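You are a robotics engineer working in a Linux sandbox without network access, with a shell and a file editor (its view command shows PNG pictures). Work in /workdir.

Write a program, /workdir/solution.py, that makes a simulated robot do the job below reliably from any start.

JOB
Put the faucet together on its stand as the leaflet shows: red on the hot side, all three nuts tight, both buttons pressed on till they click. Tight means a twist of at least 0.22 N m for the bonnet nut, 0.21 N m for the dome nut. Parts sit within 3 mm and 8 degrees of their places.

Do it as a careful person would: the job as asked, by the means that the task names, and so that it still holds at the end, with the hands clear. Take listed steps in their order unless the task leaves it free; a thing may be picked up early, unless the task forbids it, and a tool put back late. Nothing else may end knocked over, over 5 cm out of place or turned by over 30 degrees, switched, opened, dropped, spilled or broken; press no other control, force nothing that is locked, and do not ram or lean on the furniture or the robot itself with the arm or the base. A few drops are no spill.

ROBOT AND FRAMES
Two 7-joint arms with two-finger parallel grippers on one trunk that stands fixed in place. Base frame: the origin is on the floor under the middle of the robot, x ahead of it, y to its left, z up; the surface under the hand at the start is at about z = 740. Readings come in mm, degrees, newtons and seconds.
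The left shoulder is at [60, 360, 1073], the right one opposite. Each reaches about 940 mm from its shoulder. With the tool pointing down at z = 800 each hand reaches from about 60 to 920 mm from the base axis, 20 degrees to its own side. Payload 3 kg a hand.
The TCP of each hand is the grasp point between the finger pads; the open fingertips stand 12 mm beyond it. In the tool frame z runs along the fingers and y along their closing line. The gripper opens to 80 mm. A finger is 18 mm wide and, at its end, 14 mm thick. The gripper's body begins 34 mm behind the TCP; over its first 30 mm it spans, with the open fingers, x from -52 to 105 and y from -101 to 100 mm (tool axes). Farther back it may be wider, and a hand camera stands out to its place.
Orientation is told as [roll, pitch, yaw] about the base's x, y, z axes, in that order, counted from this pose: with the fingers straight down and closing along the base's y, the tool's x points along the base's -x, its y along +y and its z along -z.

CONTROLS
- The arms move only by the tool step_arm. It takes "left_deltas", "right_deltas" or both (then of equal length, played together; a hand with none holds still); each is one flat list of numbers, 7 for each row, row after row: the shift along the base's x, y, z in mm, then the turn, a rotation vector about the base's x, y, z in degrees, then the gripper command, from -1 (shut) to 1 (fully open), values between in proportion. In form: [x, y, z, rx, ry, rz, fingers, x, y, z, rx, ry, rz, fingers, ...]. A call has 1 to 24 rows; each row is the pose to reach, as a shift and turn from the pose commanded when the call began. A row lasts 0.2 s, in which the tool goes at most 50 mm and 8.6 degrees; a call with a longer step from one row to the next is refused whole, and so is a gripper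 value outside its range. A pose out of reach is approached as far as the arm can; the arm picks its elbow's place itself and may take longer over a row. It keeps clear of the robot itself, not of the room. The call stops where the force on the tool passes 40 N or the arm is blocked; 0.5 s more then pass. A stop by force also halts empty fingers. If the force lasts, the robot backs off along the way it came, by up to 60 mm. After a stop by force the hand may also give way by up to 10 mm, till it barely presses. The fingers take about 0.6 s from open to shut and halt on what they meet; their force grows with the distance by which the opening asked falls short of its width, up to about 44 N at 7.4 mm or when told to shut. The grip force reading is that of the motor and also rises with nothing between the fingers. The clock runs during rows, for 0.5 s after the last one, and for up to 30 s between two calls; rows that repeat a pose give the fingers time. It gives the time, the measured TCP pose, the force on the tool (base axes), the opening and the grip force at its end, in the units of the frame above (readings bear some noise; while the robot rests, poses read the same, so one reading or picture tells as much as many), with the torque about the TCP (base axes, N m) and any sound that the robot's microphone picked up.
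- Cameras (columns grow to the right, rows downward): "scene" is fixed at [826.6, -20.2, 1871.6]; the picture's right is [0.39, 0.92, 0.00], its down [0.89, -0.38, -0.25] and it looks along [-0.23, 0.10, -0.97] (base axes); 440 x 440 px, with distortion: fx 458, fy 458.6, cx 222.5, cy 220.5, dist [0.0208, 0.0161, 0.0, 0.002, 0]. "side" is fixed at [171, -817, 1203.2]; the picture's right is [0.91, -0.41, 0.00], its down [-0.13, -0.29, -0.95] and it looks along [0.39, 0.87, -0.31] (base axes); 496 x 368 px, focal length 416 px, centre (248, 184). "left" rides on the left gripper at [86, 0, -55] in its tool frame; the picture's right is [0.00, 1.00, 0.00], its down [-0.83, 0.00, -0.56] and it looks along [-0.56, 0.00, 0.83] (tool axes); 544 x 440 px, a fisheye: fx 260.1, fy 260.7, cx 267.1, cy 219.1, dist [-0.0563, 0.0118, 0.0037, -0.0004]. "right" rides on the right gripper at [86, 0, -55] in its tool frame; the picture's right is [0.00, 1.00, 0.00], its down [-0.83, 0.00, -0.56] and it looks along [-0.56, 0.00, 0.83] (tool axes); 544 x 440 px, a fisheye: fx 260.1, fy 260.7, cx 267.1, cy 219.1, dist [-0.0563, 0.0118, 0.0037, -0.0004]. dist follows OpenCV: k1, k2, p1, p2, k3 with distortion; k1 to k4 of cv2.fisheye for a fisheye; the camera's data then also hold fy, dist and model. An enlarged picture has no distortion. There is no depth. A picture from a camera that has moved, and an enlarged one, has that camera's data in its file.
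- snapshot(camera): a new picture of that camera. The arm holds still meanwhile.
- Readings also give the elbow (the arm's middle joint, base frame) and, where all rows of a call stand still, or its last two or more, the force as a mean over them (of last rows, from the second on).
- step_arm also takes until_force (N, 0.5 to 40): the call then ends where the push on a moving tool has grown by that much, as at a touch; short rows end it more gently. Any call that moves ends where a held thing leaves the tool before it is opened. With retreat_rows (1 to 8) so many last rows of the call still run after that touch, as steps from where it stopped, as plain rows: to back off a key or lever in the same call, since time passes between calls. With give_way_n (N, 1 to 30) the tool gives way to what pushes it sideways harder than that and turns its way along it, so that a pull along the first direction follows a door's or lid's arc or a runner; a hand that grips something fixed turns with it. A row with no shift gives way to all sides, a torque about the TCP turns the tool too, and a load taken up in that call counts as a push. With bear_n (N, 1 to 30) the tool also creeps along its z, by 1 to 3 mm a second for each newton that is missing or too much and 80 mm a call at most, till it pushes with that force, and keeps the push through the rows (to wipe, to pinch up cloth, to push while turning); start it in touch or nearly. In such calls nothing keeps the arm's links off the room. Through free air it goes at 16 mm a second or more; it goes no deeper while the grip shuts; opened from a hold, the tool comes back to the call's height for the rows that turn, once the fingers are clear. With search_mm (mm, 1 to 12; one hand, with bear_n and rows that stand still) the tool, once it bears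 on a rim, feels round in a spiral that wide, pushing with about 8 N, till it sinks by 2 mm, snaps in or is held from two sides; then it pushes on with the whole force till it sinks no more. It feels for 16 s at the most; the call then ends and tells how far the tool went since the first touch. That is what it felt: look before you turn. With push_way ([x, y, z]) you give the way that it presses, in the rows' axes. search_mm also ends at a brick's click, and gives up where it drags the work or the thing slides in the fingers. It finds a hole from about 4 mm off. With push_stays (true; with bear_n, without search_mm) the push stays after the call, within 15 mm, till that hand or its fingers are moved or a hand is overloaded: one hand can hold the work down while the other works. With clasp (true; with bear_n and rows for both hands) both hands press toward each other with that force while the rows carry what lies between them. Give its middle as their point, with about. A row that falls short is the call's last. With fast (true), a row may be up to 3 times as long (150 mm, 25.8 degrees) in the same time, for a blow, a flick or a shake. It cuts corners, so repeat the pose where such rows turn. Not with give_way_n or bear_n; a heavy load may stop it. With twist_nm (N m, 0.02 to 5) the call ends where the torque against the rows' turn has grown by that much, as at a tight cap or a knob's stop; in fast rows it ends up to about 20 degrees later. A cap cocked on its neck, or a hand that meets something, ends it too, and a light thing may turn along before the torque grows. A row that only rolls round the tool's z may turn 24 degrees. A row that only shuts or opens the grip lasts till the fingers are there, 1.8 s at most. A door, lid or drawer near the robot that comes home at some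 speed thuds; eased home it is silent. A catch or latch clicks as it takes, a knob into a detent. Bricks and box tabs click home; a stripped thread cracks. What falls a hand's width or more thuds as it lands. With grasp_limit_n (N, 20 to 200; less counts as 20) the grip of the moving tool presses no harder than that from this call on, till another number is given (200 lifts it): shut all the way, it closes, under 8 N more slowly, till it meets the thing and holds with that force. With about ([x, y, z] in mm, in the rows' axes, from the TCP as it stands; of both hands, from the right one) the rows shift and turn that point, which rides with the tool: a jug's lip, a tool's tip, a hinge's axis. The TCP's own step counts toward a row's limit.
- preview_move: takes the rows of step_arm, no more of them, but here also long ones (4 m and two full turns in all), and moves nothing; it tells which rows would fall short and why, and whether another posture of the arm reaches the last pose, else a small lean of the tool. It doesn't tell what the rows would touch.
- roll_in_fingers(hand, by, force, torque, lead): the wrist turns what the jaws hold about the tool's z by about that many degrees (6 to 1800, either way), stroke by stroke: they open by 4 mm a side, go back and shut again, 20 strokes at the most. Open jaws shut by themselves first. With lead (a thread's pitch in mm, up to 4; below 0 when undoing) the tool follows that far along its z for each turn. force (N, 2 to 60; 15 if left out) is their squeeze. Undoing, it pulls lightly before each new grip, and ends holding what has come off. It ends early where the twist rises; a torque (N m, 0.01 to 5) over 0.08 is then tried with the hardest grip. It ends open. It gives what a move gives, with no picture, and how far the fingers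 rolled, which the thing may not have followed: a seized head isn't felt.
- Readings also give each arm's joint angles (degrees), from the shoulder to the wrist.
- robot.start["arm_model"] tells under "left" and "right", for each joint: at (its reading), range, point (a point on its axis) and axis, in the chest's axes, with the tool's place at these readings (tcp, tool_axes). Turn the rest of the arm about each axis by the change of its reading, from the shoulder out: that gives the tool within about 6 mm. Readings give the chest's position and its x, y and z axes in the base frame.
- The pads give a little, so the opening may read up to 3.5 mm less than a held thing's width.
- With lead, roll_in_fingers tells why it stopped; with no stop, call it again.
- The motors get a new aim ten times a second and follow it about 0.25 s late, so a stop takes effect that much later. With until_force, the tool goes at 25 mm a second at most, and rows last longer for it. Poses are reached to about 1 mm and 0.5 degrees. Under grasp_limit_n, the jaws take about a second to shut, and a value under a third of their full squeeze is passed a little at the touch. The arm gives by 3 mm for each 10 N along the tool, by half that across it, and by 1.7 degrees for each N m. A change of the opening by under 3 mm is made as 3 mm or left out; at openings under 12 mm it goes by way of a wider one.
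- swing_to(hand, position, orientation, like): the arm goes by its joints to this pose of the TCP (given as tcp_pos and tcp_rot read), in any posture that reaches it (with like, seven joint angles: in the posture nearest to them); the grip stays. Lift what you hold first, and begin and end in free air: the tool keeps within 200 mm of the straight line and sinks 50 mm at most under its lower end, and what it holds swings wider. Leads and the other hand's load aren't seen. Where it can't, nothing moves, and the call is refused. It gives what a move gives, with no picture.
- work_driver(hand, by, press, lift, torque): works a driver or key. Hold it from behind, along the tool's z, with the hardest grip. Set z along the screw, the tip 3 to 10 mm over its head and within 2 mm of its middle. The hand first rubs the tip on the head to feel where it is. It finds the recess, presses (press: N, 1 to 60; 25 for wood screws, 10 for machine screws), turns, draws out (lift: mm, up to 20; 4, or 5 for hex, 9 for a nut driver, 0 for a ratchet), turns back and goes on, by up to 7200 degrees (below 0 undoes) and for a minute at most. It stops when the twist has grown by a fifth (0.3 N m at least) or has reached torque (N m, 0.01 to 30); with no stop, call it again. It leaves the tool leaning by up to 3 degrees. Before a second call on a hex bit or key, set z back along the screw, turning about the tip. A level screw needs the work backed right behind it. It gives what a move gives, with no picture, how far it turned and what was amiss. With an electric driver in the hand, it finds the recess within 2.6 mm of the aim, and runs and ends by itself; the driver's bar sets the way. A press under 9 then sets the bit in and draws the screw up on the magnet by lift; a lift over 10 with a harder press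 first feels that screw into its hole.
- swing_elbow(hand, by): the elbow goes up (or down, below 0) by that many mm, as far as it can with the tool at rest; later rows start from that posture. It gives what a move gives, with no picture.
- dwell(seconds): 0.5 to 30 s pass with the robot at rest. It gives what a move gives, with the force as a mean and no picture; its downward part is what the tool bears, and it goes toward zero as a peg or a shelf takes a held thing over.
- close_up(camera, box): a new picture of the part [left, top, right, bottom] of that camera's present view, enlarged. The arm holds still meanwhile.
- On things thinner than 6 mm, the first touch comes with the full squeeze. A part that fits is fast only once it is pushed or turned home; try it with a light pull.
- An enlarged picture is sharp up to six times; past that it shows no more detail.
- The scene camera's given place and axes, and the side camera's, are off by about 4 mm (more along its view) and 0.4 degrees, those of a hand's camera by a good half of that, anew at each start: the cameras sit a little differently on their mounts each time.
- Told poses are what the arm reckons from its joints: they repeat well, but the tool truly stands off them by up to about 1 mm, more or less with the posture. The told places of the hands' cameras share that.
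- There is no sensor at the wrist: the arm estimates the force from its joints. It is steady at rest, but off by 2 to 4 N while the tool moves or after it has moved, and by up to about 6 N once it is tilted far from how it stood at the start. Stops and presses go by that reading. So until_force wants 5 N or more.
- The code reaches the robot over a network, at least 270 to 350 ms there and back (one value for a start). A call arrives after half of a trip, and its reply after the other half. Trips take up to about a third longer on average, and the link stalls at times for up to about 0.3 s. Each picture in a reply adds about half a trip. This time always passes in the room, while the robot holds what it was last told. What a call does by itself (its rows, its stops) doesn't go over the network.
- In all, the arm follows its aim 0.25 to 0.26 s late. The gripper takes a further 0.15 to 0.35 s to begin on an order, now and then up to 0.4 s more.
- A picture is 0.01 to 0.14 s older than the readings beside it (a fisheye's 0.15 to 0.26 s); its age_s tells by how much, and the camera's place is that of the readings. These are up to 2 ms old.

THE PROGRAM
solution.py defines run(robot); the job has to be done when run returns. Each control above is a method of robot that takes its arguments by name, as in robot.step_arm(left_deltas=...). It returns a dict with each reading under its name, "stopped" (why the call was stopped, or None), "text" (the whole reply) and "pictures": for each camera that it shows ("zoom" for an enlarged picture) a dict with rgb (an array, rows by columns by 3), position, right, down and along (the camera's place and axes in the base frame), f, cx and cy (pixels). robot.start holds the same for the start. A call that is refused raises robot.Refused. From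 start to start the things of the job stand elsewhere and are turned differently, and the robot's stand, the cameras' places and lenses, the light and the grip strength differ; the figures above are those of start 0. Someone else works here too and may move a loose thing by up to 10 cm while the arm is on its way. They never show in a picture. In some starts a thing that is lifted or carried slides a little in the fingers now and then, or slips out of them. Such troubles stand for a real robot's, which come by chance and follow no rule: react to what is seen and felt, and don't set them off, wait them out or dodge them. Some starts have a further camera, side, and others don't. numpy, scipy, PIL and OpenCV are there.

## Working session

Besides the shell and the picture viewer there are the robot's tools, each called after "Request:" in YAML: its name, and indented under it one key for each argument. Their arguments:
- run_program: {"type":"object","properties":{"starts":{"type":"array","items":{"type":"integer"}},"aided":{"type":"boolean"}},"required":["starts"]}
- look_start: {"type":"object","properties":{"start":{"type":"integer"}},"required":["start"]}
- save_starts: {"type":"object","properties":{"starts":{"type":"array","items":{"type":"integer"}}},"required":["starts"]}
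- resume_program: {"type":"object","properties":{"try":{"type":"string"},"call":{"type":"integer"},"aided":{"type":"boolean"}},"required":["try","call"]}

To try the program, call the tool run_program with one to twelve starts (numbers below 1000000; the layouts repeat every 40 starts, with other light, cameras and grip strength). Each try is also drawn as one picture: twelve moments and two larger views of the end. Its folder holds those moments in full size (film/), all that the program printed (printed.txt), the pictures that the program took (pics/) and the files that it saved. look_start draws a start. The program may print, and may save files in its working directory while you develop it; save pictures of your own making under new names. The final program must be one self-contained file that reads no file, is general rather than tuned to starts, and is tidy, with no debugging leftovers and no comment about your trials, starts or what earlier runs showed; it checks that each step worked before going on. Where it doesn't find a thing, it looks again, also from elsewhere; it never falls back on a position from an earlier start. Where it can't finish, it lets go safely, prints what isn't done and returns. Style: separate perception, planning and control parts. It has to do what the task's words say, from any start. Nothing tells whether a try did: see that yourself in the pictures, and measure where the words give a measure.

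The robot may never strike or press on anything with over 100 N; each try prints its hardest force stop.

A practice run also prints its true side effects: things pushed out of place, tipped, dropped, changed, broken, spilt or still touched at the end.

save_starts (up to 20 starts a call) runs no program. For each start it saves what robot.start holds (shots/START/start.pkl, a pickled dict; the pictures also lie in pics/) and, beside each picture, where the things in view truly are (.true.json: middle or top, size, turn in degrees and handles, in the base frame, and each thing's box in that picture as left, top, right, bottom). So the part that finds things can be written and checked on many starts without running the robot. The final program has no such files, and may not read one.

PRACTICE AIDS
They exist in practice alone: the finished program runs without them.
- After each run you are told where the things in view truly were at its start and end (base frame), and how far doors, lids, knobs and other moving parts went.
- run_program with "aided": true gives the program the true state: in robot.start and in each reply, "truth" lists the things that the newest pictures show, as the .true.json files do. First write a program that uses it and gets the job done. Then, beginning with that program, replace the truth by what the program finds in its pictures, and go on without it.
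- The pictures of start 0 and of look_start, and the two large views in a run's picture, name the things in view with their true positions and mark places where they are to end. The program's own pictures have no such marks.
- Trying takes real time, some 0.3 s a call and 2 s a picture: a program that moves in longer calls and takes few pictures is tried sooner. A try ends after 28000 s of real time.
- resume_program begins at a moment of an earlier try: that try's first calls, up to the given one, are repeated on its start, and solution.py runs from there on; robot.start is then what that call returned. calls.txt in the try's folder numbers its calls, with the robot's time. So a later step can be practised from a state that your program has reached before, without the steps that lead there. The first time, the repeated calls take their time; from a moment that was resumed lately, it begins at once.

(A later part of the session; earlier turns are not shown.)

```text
                                                                                                                                                                                                                                                                                                                                                                                                                                                                                                                                                                                                                                                                                                                                                                                                                                                                                                                                                                                                                                                                                                                                                                                                                                                                                                                                                                                                                                                                         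                                                                                                                                                                                                                                                                                                                                                                                                                                                                                                                                                                                                                                                                                                                                                                                                                                                                                                                                                                                                                                                                                     
UNDONE ['the lift rod'] clock 3016.6

start 45: the program ran to its end; ended at 3303 s after 1757 calls; force stops 1, the hardest at 40 N; side effects: none; picture: runs/057_start45/film.png
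truly, at the start (base frame, mm): deck gasket middle [672.0, 263.0, 759.0], turned -92.0 degrees; deck plate middle [763.0, 427.0, 755.0], turned -173.0 degrees; valve seat middle [442.0, 26.0, 745.0], turned -89.0 degrees; red cartridge middle [910.0, 284.0, 770.0], turned 76.0 degrees; trim sleeve middle [832.0, -321.0, 755.0], turned 104.0 degrees; faucet handle middle [751.0, -91.0, 752.0], turned -146.0 degrees; valve seat middle [493.0, -15.0, 745.0], turned -142.0 degrees; blue cartridge middle [792.0, 94.0, 770.0], turned 139.0 degrees; trim sleeve middle [535.0, -313.0, 755.0], turned -93.0 degrees; faucet handle middle [683.0, -396.0, 752.0], turned 105.0 degrees; faucet spout middle [633.0, -270.0, 753.0], turned -108.0 degrees; lift rod middle [811.0, -210.0, 810.0], turned -81.0 degrees; bonnet nut middle [674.0, 409.0, 748.0], turned -35.0 degrees; red index button middle [881.0, -392.0, 745.0], turned -28.0 degrees; bonnet nut middle [720.0, 76.0, 748.0], turned 110.0 degrees; blue index button middle [424.0, -32.0, 745.0], turned -162.0 degrees
truly, at the end (base frame, mm): deck gasket middle [629.0, 0.0, 791.0], turned -90.0 degrees; deck plate middle [629.0, 0.0, 800.0], turned -90.0 degrees; valve seat middle [625.0, 50.0, 799.0], turned -61.0 degrees; red cartridge middle [625.0, 51.0, 833.0], turned 177.0 degrees; trim sleeve middle [625.0, -50.0, 818.0], turned 149.0 degrees; faucet handle middle [625.0, -51.0, 845.0], turned -75.0 degrees; valve seat middle [625.0, -51.0, 799.0], turned -116.0 degrees; blue cartridge middle [625.0, -51.0, 833.0], turned 104.0 degrees; trim sleeve middle [626.0, 51.0, 818.0], turned -84.0 degrees; faucet handle middle [625.0, 52.0, 845.0], turned 150.0 degrees; faucet spout middle [582.0, -4.0, 839.0], turned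 -86.0 degrees; lift rod middle [817.0, -130.0, 745.0], turned -175.0 degrees; bonnet nut middle [625.0, 51.0, 819.0], turned -96.0 degrees; red index button middle [625.0, 51.0, 864.0], turned 99.0 degrees; bonnet nut middle [625.0, -51.0, 820.0], turned 164.0 degrees; blue index button middle [625.0, -51.0, 864.0], turned -178.0 degrees
                                                                                                                                                                                                                                                                                                                                                                                                                                                                                                                                                                                                                                                                                                                                                                                                                                                                                                                                                                                                                                                                                                                                                                                                                                                                                                                                                                                                                                                                                                                                                                                                                                                                                                                                                                                                                                                                                                                                                                                                                                                                                                                                           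                                                                                                                                                                                                                                                                                                                                                                                                                   
UNDONE ['the lift rod'] clock 3302.8

start 46: the program ran to its end; ended at 2897 s after 1382 calls; force stops 0; side effects: fc handle0 broken; picture: runs/057_start46/film.png
truly, at the start (base frame, mm): deck gasket middle [761.0, 311.0, 759.0], turned -119.0 degrees; deck plate middle [407.0, 243.0, 747.0], turned -121.0 degrees; valve seat middle [502.0, 120.0, 745.0], turned 4.0 degrees; red cartridge middle [699.0, 171.0, 770.0], turned -110.0 degrees; trim sleeve middle [748.0, -464.0, 755.0], turned 145.0 degrees; faucet handle middle [509.0, -156.0, 752.0], turned 167.0 degrees; valve seat middle [520.0, -63.0, 745.0], turned 172.0 degrees; blue cartridge middle [517.0, 33.0, 770.0], turned 118.0 degrees; trim sleeve middle [728.0, -348.0, 755.0], turned -42.0 degrees; faucet handle middle [515.0, -266.0, 752.0], turned 164.0 degrees; faucet spout middle [746.0, 59.0, 753.0], turned -44.0 degrees; lift rod middle [761.0, -209.0, 810.0], turned -93.0 degrees; bonnet nut middle [635.0, 297.0, 748.0], turned 139.0 degrees; red index button middle [712.0, -107.0, 745.0], turned 143.0 degrees; bonnet nut middle [352.0, 242.0, 748.0], turned -54.0 degrees; blue index button middle [827.0, -146.0, 745.0], turned 27.0 degrees
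truly, at the end (base frame, mm): deck gasket middle [629.0, 1.0, 791.0], turned -90.0 degrees; deck plate middle [629.0, 0.0, 800.0], turned -90.0 degrees; valve seat middle [624.0, 51.0, 799.0], turned 19.0 degrees; red cartridge middle [626.0, 51.0, 833.0], turned -113.0 degrees; trim sleeve middle [626.0, -51.0, 818.0], turned -154.0 degrees; faucet handle middle [11099.0, -3795.0, -60010.0], turned 25.0 degrees; valve seat middle [624.0, -51.0, 799.0], turned -158.0 degrees; blue cartridge middle [625.0, -51.0, 833.0], turned 77.0 degrees; trim sleeve middle [626.0, 52.0, 818.0], turned -24.0 degrees; faucet handle middle [625.0, 51.0, 845.0], turned -165.0 degrees; faucet spout middle [582.0, 1.0, 839.0], turned -91.0 degrees; lift rod middle [761.0, -209.0, 810.0], turned -93.0 degrees; bonnet nut middle [625.0, 51.0, 819.0], turned 91.0 degrees; red index button middle [712.0, -107.0, 745.0], turned 143.0 degrees; bonnet nut middle [625.0, -51.0, 820.0], turned -84.0 degrees; blue index button middle [410.0, -140.0, 745.0], turned 177.0 degrees
                                                                                                                                                                                                                                                                                                                                                                                                                                                                                                                                                                                                                                                                                                                                                                                                                                                                                                                                                                                                                                                                                                                                                                                                                                                                                                                                                                                 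                                                                                                                                                                                                                                                                                                                                                                                                                                                                                                                                                                                                                                                                                                                                                                                                                                                                                                                                                                                                                                                                                                                                
UNDONE ['the handle on the cold side', 'the button on the hot side'] clock 2896.7

start 48: the program ran to its end; ended at 2817 s after 1378 calls; force stops 0; side effects: none; picture: runs/057_start48/film.png
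truly, at the start (base frame, mm): deck gasket middle [697.0, 218.0, 759.0], turned -81.0 degrees; deck plate middle [565.0, 312.0, 747.0], turned 98.0 degrees; valve seat middle [721.0, 40.0, 745.0], turned 101.0 degrees; red cartridge middle [674.0, 343.0, 770.0], turned 42.0 degrees; trim sleeve middle [421.0, -27.0, 755.0], turned 50.0 degrees; faucet handle middle [546.0, -95.0, 752.0], turned -60.0 degrees; valve seat middle [769.0, 338.0, 745.0], turned 26.0 degrees; blue cartridge middle [736.0, -36.0, 770.0], turned -79.0 degrees; trim sleeve middle [640.0, -443.0, 755.0], turned 34.0 degrees; faucet handle middle [650.0, -342.0, 752.0], turned 26.0 degrees; faucet spout middle [400.0, -231.0, 753.0], turned -168.0 degrees; lift rod middle [810.0, -220.0, 810.0], turned -93.0 degrees; bonnet nut middle [485.0, 107.0, 748.0], turned -116.0 degrees; red index button middle [810.0, -357.0, 745.0], turned -149.0 degrees; bonnet nut middle [439.0, 397.0, 748.0], turned 118.0 degrees; blue index button middle [692.0, -26.0, 745.0], turned -103.0 degrees
truly, at the end (base frame, mm): deck gasket middle [629.0, 0.0, 791.0], turned -90.0 degrees; deck plate middle [629.0, 0.0, 800.0], turned -90.0 degrees; valve seat middle [624.0, -51.0, 799.0], turned -123.0 degrees; red cartridge middle [626.0, 51.0, 833.0], turned 68.0 degrees; trim sleeve middle [397.0, -29.0, 763.0], turned 41.0 degrees; faucet handle middle [546.0, -95.0, 752.0], turned -60.0 degrees; valve seat middle [624.0, 51.0, 799.0], turned 9.0 degrees; blue cartridge middle [625.0, -51.0, 833.0], turned -65.0 degrees; trim sleeve middle [625.0, 51.0, 818.0], turned 20.0 degrees; faucet handle middle [650.0, -342.0, 752.0], turned 26.0 degrees; faucet spout middle [582.0, 0.0, 839.0], turned -91.0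 degrees; lift rod middle [810.0, -220.0, 810.0], turned -93.0 degrees; bonnet nut middle [625.0, 51.0, 820.0], turned -140.0 degrees; red index button middle [810.0, -357.0, 745.0], turned -149.0 degrees; bonnet nut middle [625.0, -51.0, 820.0], turned 70.0 degrees; blue index button middle [450.0, 200.0, 745.0], turned 168.0 degrees
                                                                                                                                                                                                                                                                                                                                                                                                                                                                                                                                                                                                                                                                                                                                                                                                                                                                                                                                                                                                                                                                                                                                                                                                                                                                                                                                                                                                                                                                                                                                                                                                                                                                                                                                                                                                                                                                                                                                                                                                                                                                                                                                               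                                                                                                                                                                                                                                                                                                                                                             
UNDONE ['the trim sleeve on the cold side', 'the handle on the hot side'] clock 2816.8

start 49: the program ran to its end; ended at 3342 s after 1731 calls; force stops 0; side effects: none; picture: runs/057_start49/film.png
truly, at the start (base frame, mm): deck gasket middle [612.0, 186.0, 759.0], turned -88.0 degrees; deck plate middle [679.0, 36.0, 750.0], turned 4.0 degrees; valve seat middle [845.0, -43.0, 745.0], turned 88.0 degrees; red cartridge middle [798.0, -8.0, 770.0], turned 85.0 degrees; trim sleeve middle [448.0, -417.0, 755.0], turned -1.0 degrees; faucet handle middle [809.0, -104.0, 752.0], turned 70.0 degrees; valve seat middle [721.0, -21.0, 745.0], turned -151.0 degrees; blue cartridge middle [551.0, 196.0, 770.0], turned 125.0 degrees; trim sleeve middle [824.0, -522.0, 755.0], turned 123.0 degrees; faucet handle middle [462.0, -201.0, 752.0], turned 97.0 degrees; faucet spout middle [443.0, -31.0, 753.0], turned 6.0 degrees; lift rod middle [702.0, -322.0, 810.0], turned -71.0 degrees; bonnet nut middle [436.0, 135.0, 748.0], turned 130.0 degrees; red index button middle [685.0, -560.0, 745.0], turned 175.0 degrees; bonnet nut middle [717.0, -172.0, 748.0], turned -17.0 degrees; blue index button middle [849.0, -356.0, 745.0], turned -50.0 degrees
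truly, at the end (base frame, mm): deck gasket middle [629.0, -101.0, 791.0], turned -90.0 degrees; deck plate middle [628.0, -100.0, 800.0], turned -90.0 degrees; valve seat middle [625.0, -151.0, 799.0], turned -122.0 degrees; red cartridge middle [626.0, -49.0, 833.0], turned 174.0 degrees; trim sleeve middle [626.0, -48.0, 818.0], turned 28.0 degrees; faucet handle middle [626.0, -49.0, 845.0], turned 59.0 degrees; valve seat middle [624.0, -49.0, 799.0], turned 90.0 degrees; blue cartridge middle [626.0, -151.0, 833.0], turned 93.0 degrees; trim sleeve middle [625.0, -151.0, 818.0], turned -143.0 degrees; faucet handle middle [625.0, -151.0, 845.0], turned 30.0 degrees; faucet spout middle [582.0, -99.0, 839.0], turned -92.0 degrees; lift rod middle [675.0, -349.0, 757.0], turned -2.0 degrees; bonnet nut middle [625.0, -49.0, 819.0], turned 115.0 degrees; red index button middle [626.0, -49.0, 864.0], turned -154.0 degrees; bonnet nut middle [625.0, -151.0, 820.0], turned -125.0 degrees; blue index button middle [626.0, -151.0, 864.0], turned -38.0 degrees
                                                                                                                                                                                                                                                                                                                                                                                                                                                                                                                                                                                                                                                                                                                                                                                                                                                                                                                                                                                                                                                                                                                                                                                                                                                                                                                                                                         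                                                                                                                                                                                                                                                                                                                                                                                                                                                                                                                                                                                                                                                                                                                                                                                                                                                                                                                                                                                                                                                                                                                                                                                     
UNDONE ['the lift rod'] clock 3341.4

start 50: the program ran to its end; ended at 2428 s after 1344 calls; force stops 0; side effects: none; picture: runs/057_start50/film.png
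truly, at the start (base frame, mm): deck gasket middle [742.0, 356.0, 759.0], turned -88.0 degrees; deck plate middle [629.0, 345.0, 750.0], turned 16.0 degrees; valve seat middle [773.0, -33.0, 745.0], turned -133.0 degrees; red cartridge middle [905.0, 338.0, 770.0], turned 155.0 degrees; trim sleeve middle [832.0, -41.0, 755.0], turned 110.0 degrees; faucet handle middle [559.0, 43.0, 752.0], turned -148.0 degrees; valve seat middle [666.0, 202.0, 745.0], turned -85.0 degrees; blue cartridge middle [631.0, 244.0, 770.0], turned -148.0 degrees; trim sleeve middle [646.0, -119.0, 755.0], turned -163.0 degrees; faucet handle middle [851.0, -342.0, 752.0], turned 60.0 degrees; faucet spout middle [858.0, 141.0, 753.0], turned 9.0 degrees; lift rod middle [825.0, -150.0, 810.0], turned -63.0 degrees; bonnet nut middle [595.0, 153.0, 748.0], turned 132.0 degrees; red index button middle [588.0, -169.0, 745.0], turned 91.0 degrees; bonnet nut middle [618.0, 443.0, 748.0], turned -166.0 degrees; blue index button middle [766.0, -288.0, 745.0], turned -17.0 degrees
truly, at the end (base frame, mm): deck gasket middle [679.0, 51.0, 791.0], turned -90.0 degrees; deck plate middle [678.0, 50.0, 800.0], turned -90.0 degrees; valve seat middle [674.0, -1.0, 799.0], turned 135.0 degrees; red cartridge middle [676.0, 101.0, 833.0], turned 63.0 degrees; trim sleeve middle [675.0, -1.0, 818.0], turned -115.0 degrees; faucet handle middle [676.0, 100.0, 845.0], turned -60.0 degrees; valve seat middle [674.0, 101.0, 799.0], turned -67.0 degrees; blue cartridge middle [676.0, -1.0, 833.0], turned -178.0 degrees; trim sleeve middle [675.0, 100.0, 818.0], turned -103.0 degrees; faucet handle middle [675.0, -2.0, 845.0], turned 104.0 degrees; faucet spout middle [632.0, 51.0, 839.0], turned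 -91.0 degrees; lift rod middle [698.0, 48.0, 836.0], turned -146.0 degrees; bonnet nut middle [675.0, -1.0, 820.0], turned -133.0 degrees; red index button middle [676.0, 101.0, 864.0], turned 121.0 degrees; bonnet nut middle [675.0, 101.0, 820.0], turned 133.0 degrees; blue index button middle [676.0, -1.0, 864.0], turned 29.0 degrees
                                                                                                                                                                                                                                                                                                                                                                                                                                                                                                                                                                                                                                                                                                                                                                                                                                                                                                                                                                                                                                                                                                                                                                                                                                                                                                                                                                                                                                                                                                                                                                                                                                                                                                                                                                                                                                                                                                                                                                                                                                                                                                                                             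                                                                                                                                                                                                                                                                                                                                                                                                                               
UNDONE [] clock 2427.9

start 51: the program ran to its end; ended at 2325 s after 1381 calls; force stops 0; side effects: none; picture: runs/057_start51/film.png
truly, at the start (base frame, mm): deck gasket middle [712.0, 277.0, 759.0], turned -85.0 degrees; deck plate middle [840.0, 294.0, 759.0], turned -173.0 degrees; valve seat middle [622.0, 216.0, 745.0], turned -169.0 degrees; red cartridge middle [844.0, 76.0, 770.0], turned 63.0 degrees; trim sleeve middle [611.0, -243.0, 755.0], turned 157.0 degrees; faucet handle middle [717.0, -275.0, 752.0], turned 170.0 degrees; valve seat middle [694.0, 41.0, 745.0], turned -4.0 degrees; blue cartridge middle [482.0, 79.0, 770.0], turned -148.0 degrees; trim sleeve middle [691.0, -475.0, 755.0], turned 9.0 degrees; faucet handle middle [438.0, -138.0, 752.0], turned -177.0 degrees; faucet spout middle [899.0, -422.0, 753.0], turned -84.0 degrees; lift rod middle [819.0, -76.0, 810.0], turned -60.0 degrees; bonnet nut middle [350.0, 142.0, 748.0], turned -103.0 degrees; red index button middle [465.0, -313.0, 745.0], turned -164.0 degrees; bonnet nut middle [545.0, 7.0, 748.0], turned -92.0 degrees; blue index button middle [810.0, -301.0, 745.0], turned 100.0 degrees
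truly, at the end (base frame, mm): deck gasket middle [629.0, 0.0, 791.0], turned -90.0 degrees; deck plate middle [628.0, 0.0, 800.0], turned -90.0 degrees; valve seat middle [624.0, 51.0, 799.0], turned -158.0 degrees; red cartridge middle [626.0, 51.0, 833.0], turned -69.0 degrees; trim sleeve middle [625.0, 51.0, 818.0], turned 157.0 degrees; faucet handle middle [625.0, -51.0, 845.0], turned -178.0 degrees; blue cartridge middle [625.0, -51.0, 833.0], turned -168.0 degrees; trim sleeve middle [625.0, -50.0, 818.0], turned 54.0 degrees; faucet handle middle [625.0, 51.0, 845.0], turned -134.0 degrees; faucet spout middle [582.0, 1.0, 839.0], turned -91.0 degrees; lift rod middle [648.0, 1.0, 836.0], turned -92.0 degrees; bonnet nut middle [625.0, 51.0, 820.0], turned -108.0 degrees; red index button middle [626.0, 51.0, 864.0], turned -119.0 degrees; bonnet nut middle [625.0, -51.0, 820.0], turned -53.0 degrees; blue index button middle [625.0, -51.0, 864.0], turned 116.0 degrees; dome nut middle [625.0, 0.0, 862.0], turned -75.0 degrees
                                                                                                                                                                                                                                                                                                                                                                                                                                                                                                                                                                                                                                                                                                                                                                                                                                                                                                                                                                                                                                                                                                                                                                                                                                                                                                                                                                                             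                                                                                                                                                                                                                                                                                                                                                                                                                                                                                                                                                                                                                                                                                                                                                                                                                                                                                                                                                                                                                                                                                                                                                                               
UNDONE [] clock 2325.3

start 53: the program ran to its end; ended at 2941 s after 1641 calls; force stops 0; side effects: none; picture: runs/057_start53/film.png
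truly, at the start (base frame, mm): deck gasket middle [670.0, 125.0, 759.0], turned -81.0 degrees; deck plate middle [730.0, -38.0, 747.0], turned -74.0 degrees; valve seat middle [494.0, 3.0, 745.0], turned 81.0 degrees; red cartridge middle [433.0, 103.0, 770.0], turned 34.0 degrees; trim sleeve middle [793.0, -335.0, 755.0], turned -174.0 degrees; faucet handle middle [755.0, -206.0, 752.0], turned 94.0 degrees; valve seat middle [868.0, 135.0, 745.0], turned -148.0 degrees; blue cartridge middle [503.0, -64.0, 770.0], turned -136.0 degrees; trim sleeve middle [655.0, -453.0, 755.0], turned 32.0 degrees; faucet handle middle [833.0, -179.0, 752.0], turned -135.0 degrees; faucet spout middle [509.0, -531.0, 753.0], turned -61.0 degrees; lift rod middle [723.0, -371.0, 810.0], turned -107.0 degrees; bonnet nut middle [574.0, 290.0, 748.0], turned -84.0 degrees; red index button middle [428.0, -135.0, 745.0], turned 0.0 degrees; bonnet nut middle [637.0, 276.0, 748.0], turned 110.0 degrees; blue index button middle [533.0, -250.0, 745.0], turned -54.0 degrees
truly, at the end (base frame, mm): deck gasket middle [629.0, -100.0, 791.0], turned -90.0 degrees; deck plate middle [628.0, -100.0, 800.0], turned -90.0 degrees; valve seat middle [624.0, -49.0, 799.0], turned 28.0 degrees; red cartridge middle [625.0, -49.0, 833.0], turned 15.0 degrees; trim sleeve middle [625.0, -151.0, 818.0], turned -144.0 degrees; faucet handle middle [626.0, -48.0, 845.0], turned 95.0 degrees; valve seat middle [624.0, -151.0, 799.0], turned 25.0 degrees; blue cartridge middle [625.0, -151.0, 833.0], turned -155.0 degrees; trim sleeve middle [625.0, -49.0, 818.0], turned 68.0 degrees; faucet handle middle [625.0, -151.0, 845.0], turned -105.0 degrees; faucet spout middle [582.0, -99.0, 839.0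], turned -92.0 degrees; lift rod middle [723.0, -371.0, 810.0], turned -107.0 degrees; bonnet nut middle [625.0, -49.0, 820.0], turned -126.0 degrees; red index button middle [615.0, -54.0, 865.0], turned -4.0 degrees; bonnet nut middle [625.0, -151.0, 820.0], turned 65.0 degrees; blue index button middle [533.0, -250.0, 745.0], turned -54.0 degrees
                                                                                                                                                                                                                                                                                                                                                                                                                                                                                                                                                                                                                                                                                                                                                                                                                                                                                                                                                                                                                                                                                                                                                                                                                                                                                                                                                                                                                                                                                                                                                                                                                                                                                                                                                                                                                                                                                                                                                                                                                                                                                                                               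                                                                                                                                                                                                                                                                                                                                                                                  
UNDONE ['the button on the hot side', 'the button on the cold side'] clock 2940.6
```

```bash
cd /workdir/runs; for s in 12 46 48 53; do echo "== $s"; grep -a "inject\|INJECTED\|Trouble\|survey;\|strays\|located\|Giving\|Not sure\|pick .*/\(side\|up\)" 057_start$s/printed.txt | grep -av "injected drop" | cut -c1-175 | head -24; done; grep -a -A14 Traceback 057_start12/printed.txt | cut -c1-150 | tail -8;  grep -a -B12 ValueError 057_start12/printed.txt | cut -c1-150 | head -14
```

```text
== 12
inject [3, 6, 10]
[44] survey; missing ['trim sleeve'] 3
[144]   located gasket@[406.4 -19.4 739.9] y0.0 t0.0 s0.43 0.08 ERR [63.9 54.6  0.4] tilt 0
Trouble: the gasket is not where it was.
[165] survey; missing [] 3
Trouble: the right arm was stopped: stopped in row 9 (right hand): the held thing left the tool; the commanded pose is now the measured one.
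== 46
inject [12, 14, 15]
[44] survey; missing [] 3
Trouble: the right arm was stopped: stopped in row 1 (right hand): the held thing left the tool; the commanded pose is now the measured one.
[858] survey; missing [] 3
[950] INJECTED the handle on the hot side [580.1 -29.1 914.9] short of place by 91.69
[982] strays handle/side@[890.8 172.6 760.5] y42.0 t90.0 s0.42 ERR [383.9 429.7   8.5] tilt 0
[982] survey; missing [] 3
Trouble: no hand can take the handle.
[1049] strays handle@[1038.1  236.5  740. ] y2.1 t0.0 s0.53 ERR [413.1 185.5 -93. ] tilt 0
[1049] survey; missing [] 3
Trouble: no hand can take the handle.
[1081] strays handle/side@[672.3  69.4 810.5] y-89.7 t90.0 s0.56 ERR [ 35.3  18.3 -34.5] tilt 0
[1081] survey; missing [] 3
[1081] pick handle/side@[672.3  69.4 810.5] y-89.7 t90.0 s0.56 left yaw -180 lean 32 cost 12.58
Trouble: the handle is not where it was.
[1121] strays handle@[ 721.1 -702.7  740. ] y15.5 t0.0 s0.62 ERR [  96.1 -753.7  -93. ] tilt 0
[1121] survey; missing [] 3
Trouble: the handle is not where it was.
[1127] pick handle/side@[ 881.9 -525.8  760.5] y-135.7 t90.0 s0.93 right yaw -46 lean 32 cost 9.71
Trouble: the handle is not where it was.
[1165] strays handle@[1033.4 -292.9  740. ] y24.1 t0.0 s0.65 ERR [ 408.4 -343.9  -93. ] tilt 0
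[1165] survey; missing [] 3
Trouble: no hand can take the handle.
[1202] strays handle/side@[606.8  92.3 809.5] y1.7 t90.0 s0.43 ERR [-17.9  29.3 -35.5] tilt 0
== 48
inject [4, 10, 11]
[44] survey; missing [] 3
[268] INJECTED the cartridge on the hot side [669.  312.4 945.7] short of place by 264.70
[287] survey; missing [] 3
[287] pick red cartridge/side@[691.3 325.5 749.9] y120.2 t90.0 s0.58 left yaw -150 lean 24 cost 5.15
[291]   located red cartridge/side@[691.3 325.9 749.9] y120.7 t90.0 s0.82 0.82 err [ 0.7 -0.1 -0.1] tilt 90
[293]   located red cartridge/side@[691.5 325.9 750.1] y120.7 t90.0 s0.83 0.87 err [ 0.9 -0.1  0.1] tilt 90
[296]   located red cartridge/side@[691.4 325.9 750. ] y120.7 t90.0 s0.86 0.92 err [ 0.8 -0.2  0. ] tilt 90
Trouble: the spout has moved.
[958] INJECTED the trim sleeve on the hot side [525.6  12.7 929.3] short of place by 107.49
[977] survey; missing [] 3
[983]   located trim sleeve@[ 640.6 -442.1  739. ] y-0.0 t0.0 s0.56 0.01 ERR [-58.4 -47.1  -1. ] tilt 0
Trouble: the trim sleeve is not where it was.
[1017] strays trim sleeve/side@[1058.5  222.2  762.4] y-70.5 t90.0 s0.67 ERR [647.3 246.3  -0.6] tilt 90
[1017] survey; missing [] 3
Trouble: no hand can take the trim sleeve.
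[1081] strays trim sleeve/side@[1061.6  222.2  762.4] y-72.1 t90.0 s0.68 ERR [422.3 166.6 -55.6] tilt 0
[1081] survey; missing [] 3
Trouble: no hand can take the trim sleeve.
[1104] survey; missing [] 3
[1104] pick trim sleeve/side@[386.9 -17.8 762.4] y40.0 t90.0 s0.46 right yaw 130 lean 36 cost 9.79
[1107]   located trim sleeve/side@[386.7 -17.  762.4] y40.5 t90.0 s0.44 0.79 err [-0.6  0.6 -0.6] tilt 90
[1109]   located trim sleeve/side@[387.3 -17.8 764.3] y40.8 t90.0 s0.21 0.84 err [ 0.1 -0.2  1.3] tilt 90
Trouble: the trim sleeve is not where it was.
== 53
inject [0, 12, 14, 15, 16]
[44] survey; missing [] 3
[57] INJECTED the gasket [661.7  82.8 910.5] short of place by 186.51
[75] survey; missing [] 3
Trouble: the spout has moved.
Trouble: the right arm was stopped: stopped in row 1 (right hand): the held thing left the tool; the commanded pose is now the measured one.
[821] survey; missing [] 3
[1177] INJECTED the handle on the hot side [624.8 -50.1 915.2] short of place by 0.00
[1237] INJECTED the button on the hot side [619.4 -51.7 912.1] short of place by 6.53
[1269] strays red button/side@[939.8  -4.1 812.9] y-78.8 t90.0 s0.45 ERR [319.4  48.9 -52.1] tilt 19
[1269] survey; missing [] 3
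Trouble: no hand can take the red button.
[1301] strays red button/side@[596.8 -58.5 800.9] y-107.7 t90.0 s0.30 ERR [-23.4  -2.8 -64.1] tilt 19
[1301] survey; missing [] 3
Trouble: no hand can take the red button.
[1335] strays red button/side@[940.2  -5.8 812.9] y-105.4 t90.0 s0.38 ERR [319.9  49.7 -52.1] tilt 19
[1335] survey; missing [] 3
Trouble: no hand can take the red button.
[1367] strays red button/side@[939.3  -4.9 812.9] y-83.2 t90.0 s0.47 ERR [318.8  48.5 -52.1] tilt 19
[1367] survey; missing [] 3
Trouble: no hand can take the red button.
[1401] strays
[1401] survey; missing ['red button'] 3
[1431] strays red button/up@[931.3  -7.  813. ] y-0.0 t180.0 s0.41 ERR [316.2  47.  -57.5] tilt 19
    self.survey()
    ~~~~~~~~~~~^^
  File "solution.py", line 1927, in survey
    self.scene.take_stock('right', Mosaic(views))
    ~~~~~~~~~~~~~~~~~~~~~^^^^^^^^^^^^^^^^^^^^^^^^
  File "solution.py", line 1006, in take_stock
    or refit(thing, facing(mosaic.views, thing), self.around(side, thing)).score > 0.38]
       ~~~~~^^^^^^^^^^^^^^^^^^^^^^^^^^^^^^^^^^^^^^^^^^^^^^^^^^^^^^^^^^^^^^
    ~~~~~~~~~~~^^
  File "solution.py", line 1927, in survey
    self.scene.take_stock('right', Mosaic(views))
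    ~~~~~~~~~~~~~~~~~~~~~^^^^^^^^^^^^^^^^^^^^^^^^
  File "solution.py", line 1006, in take_stock
    or refit(thing, facing(mosaic.views, thing), self.around(side, thing)).score > 0.38]
       ~~~~~^^^^^^^^^^^^^^^^^^^^^^^^^^^^^^^^^^^^^^^^^^^^^^^^^^^^^^^^^^^^^^
  File "solution.py", line 810, in refit
    fits[0].score *= ramp(paint_score(fits[0], views, screens), 0.0, 0.45)
                          ~~~~~~~~~~~^^^^^^^^^^^^^^^^^^^^^^^^^
  File "solution.py", line 653, in paint_score
    values = np.concatenate(values)
ValueError: need at least one array to concatenate
```

```bash
cd /workdir/runs; grep -a -v "^ *$" 057_start12/printed.txt | cut -c1-200 | head -56
```

```text
inject [3, 6, 10]
[30] calibrated right stand@[675.4  50.5 790. ] y-0.1 t0.0 s0.89 6
[44] calibrated left stand@[675.8  49.1 790. ] y0.1 t0.0 s0.75 6
[44] survey; missing ['trim sleeve'] 3
[44] pick gasket@[702.6 331.7 756. ] y7.2 t1.4 s0.73 left yaw -83 lean 1 cost 3.87
[52]   gripped 54.30 24.2
[53]   in hand gasket@[702.5 330.3 758. ] y6.7 t0.2 s0.95 shift [-0.69 -0.59  0.42] turn 0.49 err [ 1.  -1.3 -0.5] tilt 0
[55]   in hand gasket@[701.9 331.4 788. ] y6.7 t0.2 s0.91 shift [0.57 0.06 0.43] turn 0.08 err [ 0.4 -1.2 -0.5] tilt 0
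[55] set down at [407.65 -18.07 740.  ]
[58]   in hand gasket@[408.1 -17.4 800.4] y-30.0 t0.4 s0.89 shift [ 0.63 -0.2  -0.45] turn 0.09 err [-0.9 -1.1 -0.1] tilt 0
[60]     drive [-0.53 -0.56  4.2 ] [-0.8  0.6 -0.1]
[62] pick gasket@[407.7 -18.1 740. ] y-30.0 t0.0 s0.00 right yaw 60 lean 0 cost 2.09
[71]   gripped 54.60 24.2
[72]   in hand gasket@[408.2 -16.7 739.6] y-30.1 t0.1 s0.64 shift [-0.15 -0.34 -0.14] turn 0.15 err [ 1.2  0.5 -0.9] tilt 0
[74]   in hand gasket@[408.1 -16.6 769. ] y-30.1 t0.3 s0.62 shift [-0.58  0.35  0.06] turn 0.06 err [ 1.1  0.6 -0.5] tilt 0
[74] set down at [407.  240.5 740. ]
[77]   in hand gasket@[408.4 239.9 800.1] y0.1 t0.1 s0.64 shift [ 0.88 -0.6   0.04] turn 0.05 err [ 0.9  0.9 -0.4] tilt 0
[79]     drive [0.1  0.63 2.5 ] [ 1.5 -0.3  1.2]
[81] pick gasket@[407.  240.5 740. ] y0.0 t0.0 s0.00 right yaw 90 lean 0 cost 1.95
[90]   gripped 54.60 24.0
[91]   in hand gasket@[407.7 241.5 739.6] y-0.0 t0.3 s0.55 shift [-0.3  -0.62  0.14] turn 0.29 err [ 0.2  1.5 -0.9] tilt 0
[93]   in hand gasket@[407.6 241.6 770.4] y-0.1 t0.3 s0.63 shift [0.14 0.19 0.2 ] turn 0.08 err [ 1.1  0.6 -0.1] tilt 0
[93] set down at [407.  -19.5 740. ]
[96]   in hand gasket@[406.7 -20.4 799.6] y0.1 t0.2 s0.65 shift [ 0.06 -0.17 -0.13] turn 0.02 err [ 1.2  0.6 -1. ] tilt 0
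[98]     drive [-0.02  0.68  2.45] [0.4 0.3 2.1]
[100] pick gasket@[407.  -19.5 740. ] y0.0 t0.0 s0.00 right yaw 90 lean 0 cost 1.95
[109]   gripped 54.60 23.8
[110]   in hand gasket@[407.  -19.2 739.7] y-0.0 t0.2 s0.58 shift [ 0.18 -0.44  0.02] turn 0.22 err [ 0.5  0.9 -0.8] tilt 0
[112]   in hand gasket@[407.4 -19.3 769.7] y-0.0 t0.2 s0.64 shift [-0.37  0.15  0.36] turn 0.04 err [ 0.9  0.7 -0.8] tilt 0
[112] set down at [407.  240.5 740. ]
[115]   in hand gasket@[407.2 240.5 800.4] y-0.1 t0.4 s0.65 shift [ 0.29 -0.6  -0.13] turn 0.09 err [ 0.7  0.5 -0.1] tilt 1
[117]     drive [0.7  0.08 2.58] [0.7 1.  1.7]
[119] pick gasket@[407.  240.5 740. ] y0.0 t0.0 s0.00 right yaw 90 lean 0 cost 1.95
[128]   gripped 54.60 24.2
[129]   in hand gasket@[407.3 240.5 739.8] y-0.1 t0.3 s0.56 shift [-0.01 -0.6   0.08] turn 0.26 err [ 0.8  0.5 -0.7] tilt 0
[131]   in hand gasket@[407.4 241.  769.7] y-0.1 t0.1 s0.63 shift [-0.08  0.42  0.26] turn 0.13 err [ 0.9  1.  -0.8] tilt 0
[131] set down at [407.  -19.5 740. ]
[134]   in hand gasket@[407.4 -19.1 800.4] y-0.1 t0.2 s0.65 shift [-0.36 -0.61 -0.73] turn 0.05 err [ 0.9  0.9 -0.1] tilt 0
[136]     drive [0.29 0.33 2.99] [-0.2 -1.2  0.9]
[138] pick gasket@[407.  -19.5 740. ] y0.0 t0.0 s0.00 right yaw 90 lean 0 cost 1.95
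[144]   located gasket@[406.4 -19.4 739.9] y0.0 t0.0 s0.43 0.08 ERR [63.9 54.6  0.4] tilt 0
Trouble: the gasket is not where it was.
[144] TROUBLE 0.49 times; it has an f, cx and cy of its own
[165] survey; missing [] 3
[165] pick gasket@[342.4 -73.7 740. ] y-3.3 t0.0 s0.84 left yaw -93 lean 0 cost 1.54
[174]   gripped 54.60 23.8
[175]   in hand gasket@[342.9 -75.2 740.1] y-3.2 t0.2 s0.80 shift [ 0.1  -0.18 -0.19] turn 0.16 err [-0.7 -1.4 -0.4] tilt 0
[177]   in hand gasket@[343.2 -75.  769.2] y-3.2 t0.3 s0.63 shift [-0.01 -0.01  0.21] turn 0.12 err [-0.4 -1.2 -0.3] tilt 0
[177] set down at [407.  -19.5 740. ]
[180]   in hand gasket@[407.  -19.1 799.4] y-0.2 t0.2 s0.64 shift [0.9  0.39 0.4 ] turn 0.09 err [-0.5 -1.1 -1.1] tilt 0
[182]     drive [0.13 0.96 2.73] [-1.3 -0.1  0.8]
[185] pick gasket@[407.  -19.5 740. ] y0.0 t0.0 s0.00 right yaw 90 lean 0 cost 1.95
[194]   gripped 54.60 24.5
[195]   in hand gasket@[407.9 -17.  739.7] y0.0 t0.2 s0.58 shift [-0.03 -0.38 -0.35] turn 0.18 err [ 0.4  1.  -0.8] tilt 0
[197]   in hand gasket@[408.5 -16.5 769. ] y0.1 t0.2 s0.62 shift [-0.08  0.03  0.02] turn 0.03 err [ 1.   0.5 -0.5] tilt 0
[197] set down at [407.  240.5 740. ]
```

```bash
cd /workdir/runs; for s in 44 45 49 41 50 51; do echo "== $s"; grep -a "inject \|INJECTED\|Trouble\|missing \['\|strays\|Giving\|Not sure\|pick .*/\(side\|up\)" 057_start$s/printed.txt | grep -av "injected drop" | cut -c1-150 | head -22; done
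```

```text
== 44
inject [2, 9, 13, 16]
[184] INJECTED the valve seat on the hot side [606.6 193.5 916.2] short of place by 193.91
Trouble: the spout has moved.
[727] INJECTED the dome nut [ 484.8 -215.3  912.7] short of place by 216.74
[758] strays dome nut@[ 490.1 -221.4  740. ] y-0.0 t0.0 s0.60 
[1075] INJECTED the handle on the cold side [ 546.8 -137.6  915.5] short of place by 86.66
[1267] INJECTED the lift rod [ 660.3 -114.  1007.8] short of place by 64.93
[1299] strays
Trouble: the lift rod is not where it was.
[1335] strays lift rod/side@[ 503.3 -777.3  768.7] y-84.1 t100.9 s0.39 ERR [-206.3 -574.5    1.6] tilt 86
Trouble: no hand can take the lift rod.
[1367] strays lift rod/side@[ 543.4 -746.7  747.3] y89.7 t90.1 s0.32 ERR [ -54.6 -525.1   -8.7] tilt 86
[1367] pick lift rod/side@[ 543.4 -746.7  747.3] y89.7 t90.1 s0.32 right yaw -0 lean 0 cost 44.47
Trouble: the lift rod is not where it was.
Trouble: no hand can take the lift rod.
[1426] strays lift rod/side@[899.9  15.1 742.6] y173.1 t87.3 s0.41 ERR [251.1 294.6 -10.7] tilt 86
Trouble: no hand can take the lift rod.
[1459] strays lift rod/side@[ 494.3 -816.2  753.8] y-113.8 t78.1 s0.35 ERR [-197.7 -550.3    9.6] tilt 86
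Trouble: no hand can take the lift rod.
[1491] strays
Trouble: the lift rod is not where it was.
[1526] strays
== 45
inject [0, 1, 4, 13, 16]
Trouble: the gasket has moved.
[62] INJECTED the gasket [657.  196.7 910.4] short of place by 202.92
Trouble: the gasket has moved.
Trouble: the deck plate has moved.
[165] INJECTED the deck plate [703.2 248.9 919.3] short of place by 264.96
[198] strays deck plate@[705.9 258.4 754.9] y-91.9 t15.9 s0.56 ERR [ 1.9 -3.   2.6] tilt 14
Trouble: the deck plate has moved.
Trouble: the valve seat has moved.
Trouble: the valve seat is not where it was.
[446] INJECTED the cartridge on the hot side [558.  -24.2 946.6] short of place by 100.35
[478] strays red cartridge/side@[520.9 -25.8 749.9] y-84.7 t90.0 s0.67 err [ 0.5 -1.4 -0.1] tilt 90
[478] pick red cartridge/side@[520.9 -25.8 749.9] y-84.7 t90.0 s0.67 left yaw 5 lean 24 cost 6.40
[539] pick blue cartridge/side@[811.1  93.7 749.9] y-79.8 t90.0 s0.51 left yaw -170 lean 32 cost 16.29
Trouble: the blue cartridge is not where it was.
Trouble: the blue cartridge has moved.
Trouble: the dome nut has moved.
[1336] INJECTED the handle on the cold side [640.7 -55.3 915.7] short of place by 15.03
[1358] pick handle/side@[795.9 158.5 760.5] y-96.4 t90.0 s0.56 left yaw -6 lean 32 cost 11.47
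[1517] INJECTED the lift rod [ 794.7 -185.7 1008.1] short of place by 236.12
Trouble: no hand can take the lift rod.
Trouble: no hand can take the lift rod.
== 49
inject [7, 9, 12, 16]
Trouble: the valve seat has moved.
[539] INJECTED the bonnet nut on the cold side [ 685.9 -165.4  916.7] short of place by 61.52
[563] pick bonnet nut/up@[ 846.  -112.6  756. ] y2.2 t180.0 s0.62 right yaw -13 lean 16 cost 67.31
[583] pick bonnet nut/side@[447.8 100.  757. ] y90.0 t90.0 s0.00 left yaw 180 lean 32 cost 12.14
Trouble: the bonnet nut has moved.
[591] pick bonnet nut/side@[442.4 102.2 757. ] y89.5 t90.0 s0.00 left yaw 180 lean 32 cost 12.15
[809] INJECTED the dome nut [ 544.8 -229.8  912.3] short of place by 151.91
Trouble: the right arm was stopped: stopped in row 4 (right hand): the held thing left the tool; the commanded pose is now the measured one.
Trouble: the right arm fell short of a pose.
[1125] INJECTED the handle on the hot side [ 533.1 -135.6  915.6] short of place by 126.23
[1333] INJECTED the lift rod [ 701.7 -299.9 1008.2] short of place by 206.48
[1367] strays
Trouble: the lift rod is not where it was.
[1404] strays
Trouble: the lift rod is not where it was.
[1440] strays lift rod/side@[613.9 618.3 742.6] y88.6 t87.3 s0.35 ERR [ -3.2 965.7 -11.7] tilt 100
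[1440] pick lift rod/side@[613.9 618.3 742.6] y88.6 t87.3 s0.35 left yaw -1 lean 3 cost 44.59
Trouble: the lift rod is not where it was.
[1475] strays lift rod/side@[1069.  -298.4  742.6] y-91.1 t87.3 s0.43 ERR [336.1  52.  -11.7] tilt 100
Trouble: no hand can take the lift rod.
[1509] strays
== 41
inject [3, 5, 12]
[199] INJECTED the valve seat on the cold side [ 624.7 -100.9  915.8] short of place by 0.00
[291] INJECTED the cartridge on the cold side [ 625.4 -100.4  946.8] short of place by 0.00
Trouble: the cartridge on the cold side is not in its place.
[324] pick blue cartridge/side@[ 655.1 -226.1  749.9] y86.7 t90.0 s0.80 right yaw 177 lean 12 cost 14.76
Trouble: the cartridge on the cold side does not go in.
[1100] INJECTED the handle on the hot side [ 579.3 -319.9  916.4] short of place by 325.45
== 50
inject [1, 3, 14, 16]
[141] INJECTED the deck plate [495.  -52.1 913.3] short of place by 207.11
[241] INJECTED the valve seat on the cold side [675.9  -2.  914.4] short of place by 0.00
Trouble: the valve seat on the cold side is not in its place.
[1142] INJECTED the button on the hot side [ 595.6 -147.4  912.2] short of place by 261.38
[1258] INJECTED the lift rod [ 712.    28.3 1008.2] short of place by 25.34
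[1278] pick lift rod/side@[ 679.7 -197.5  742.6] y161.4 t87.3 s0.55 right yaw 71 lean 15 cost 45.96
[1299] pick lift rod/side@[478.8 -49.1 742.6] y-150.0 t87.3 s0.00 right yaw 120 lean 37 cost 6.17
== 51
inject [4, 7, 11]
[353] INJECTED the cartridge on the hot side [520.   22.9 945.2] short of place by 108.82
[617] INJECTED the bonnet nut on the cold side [565.3  -8.  916.1] short of place by 72.59
[1148] INJECTED the trim sleeve on the cold side [ 667.3 -324.6  929.7] short of place by 277.28
```

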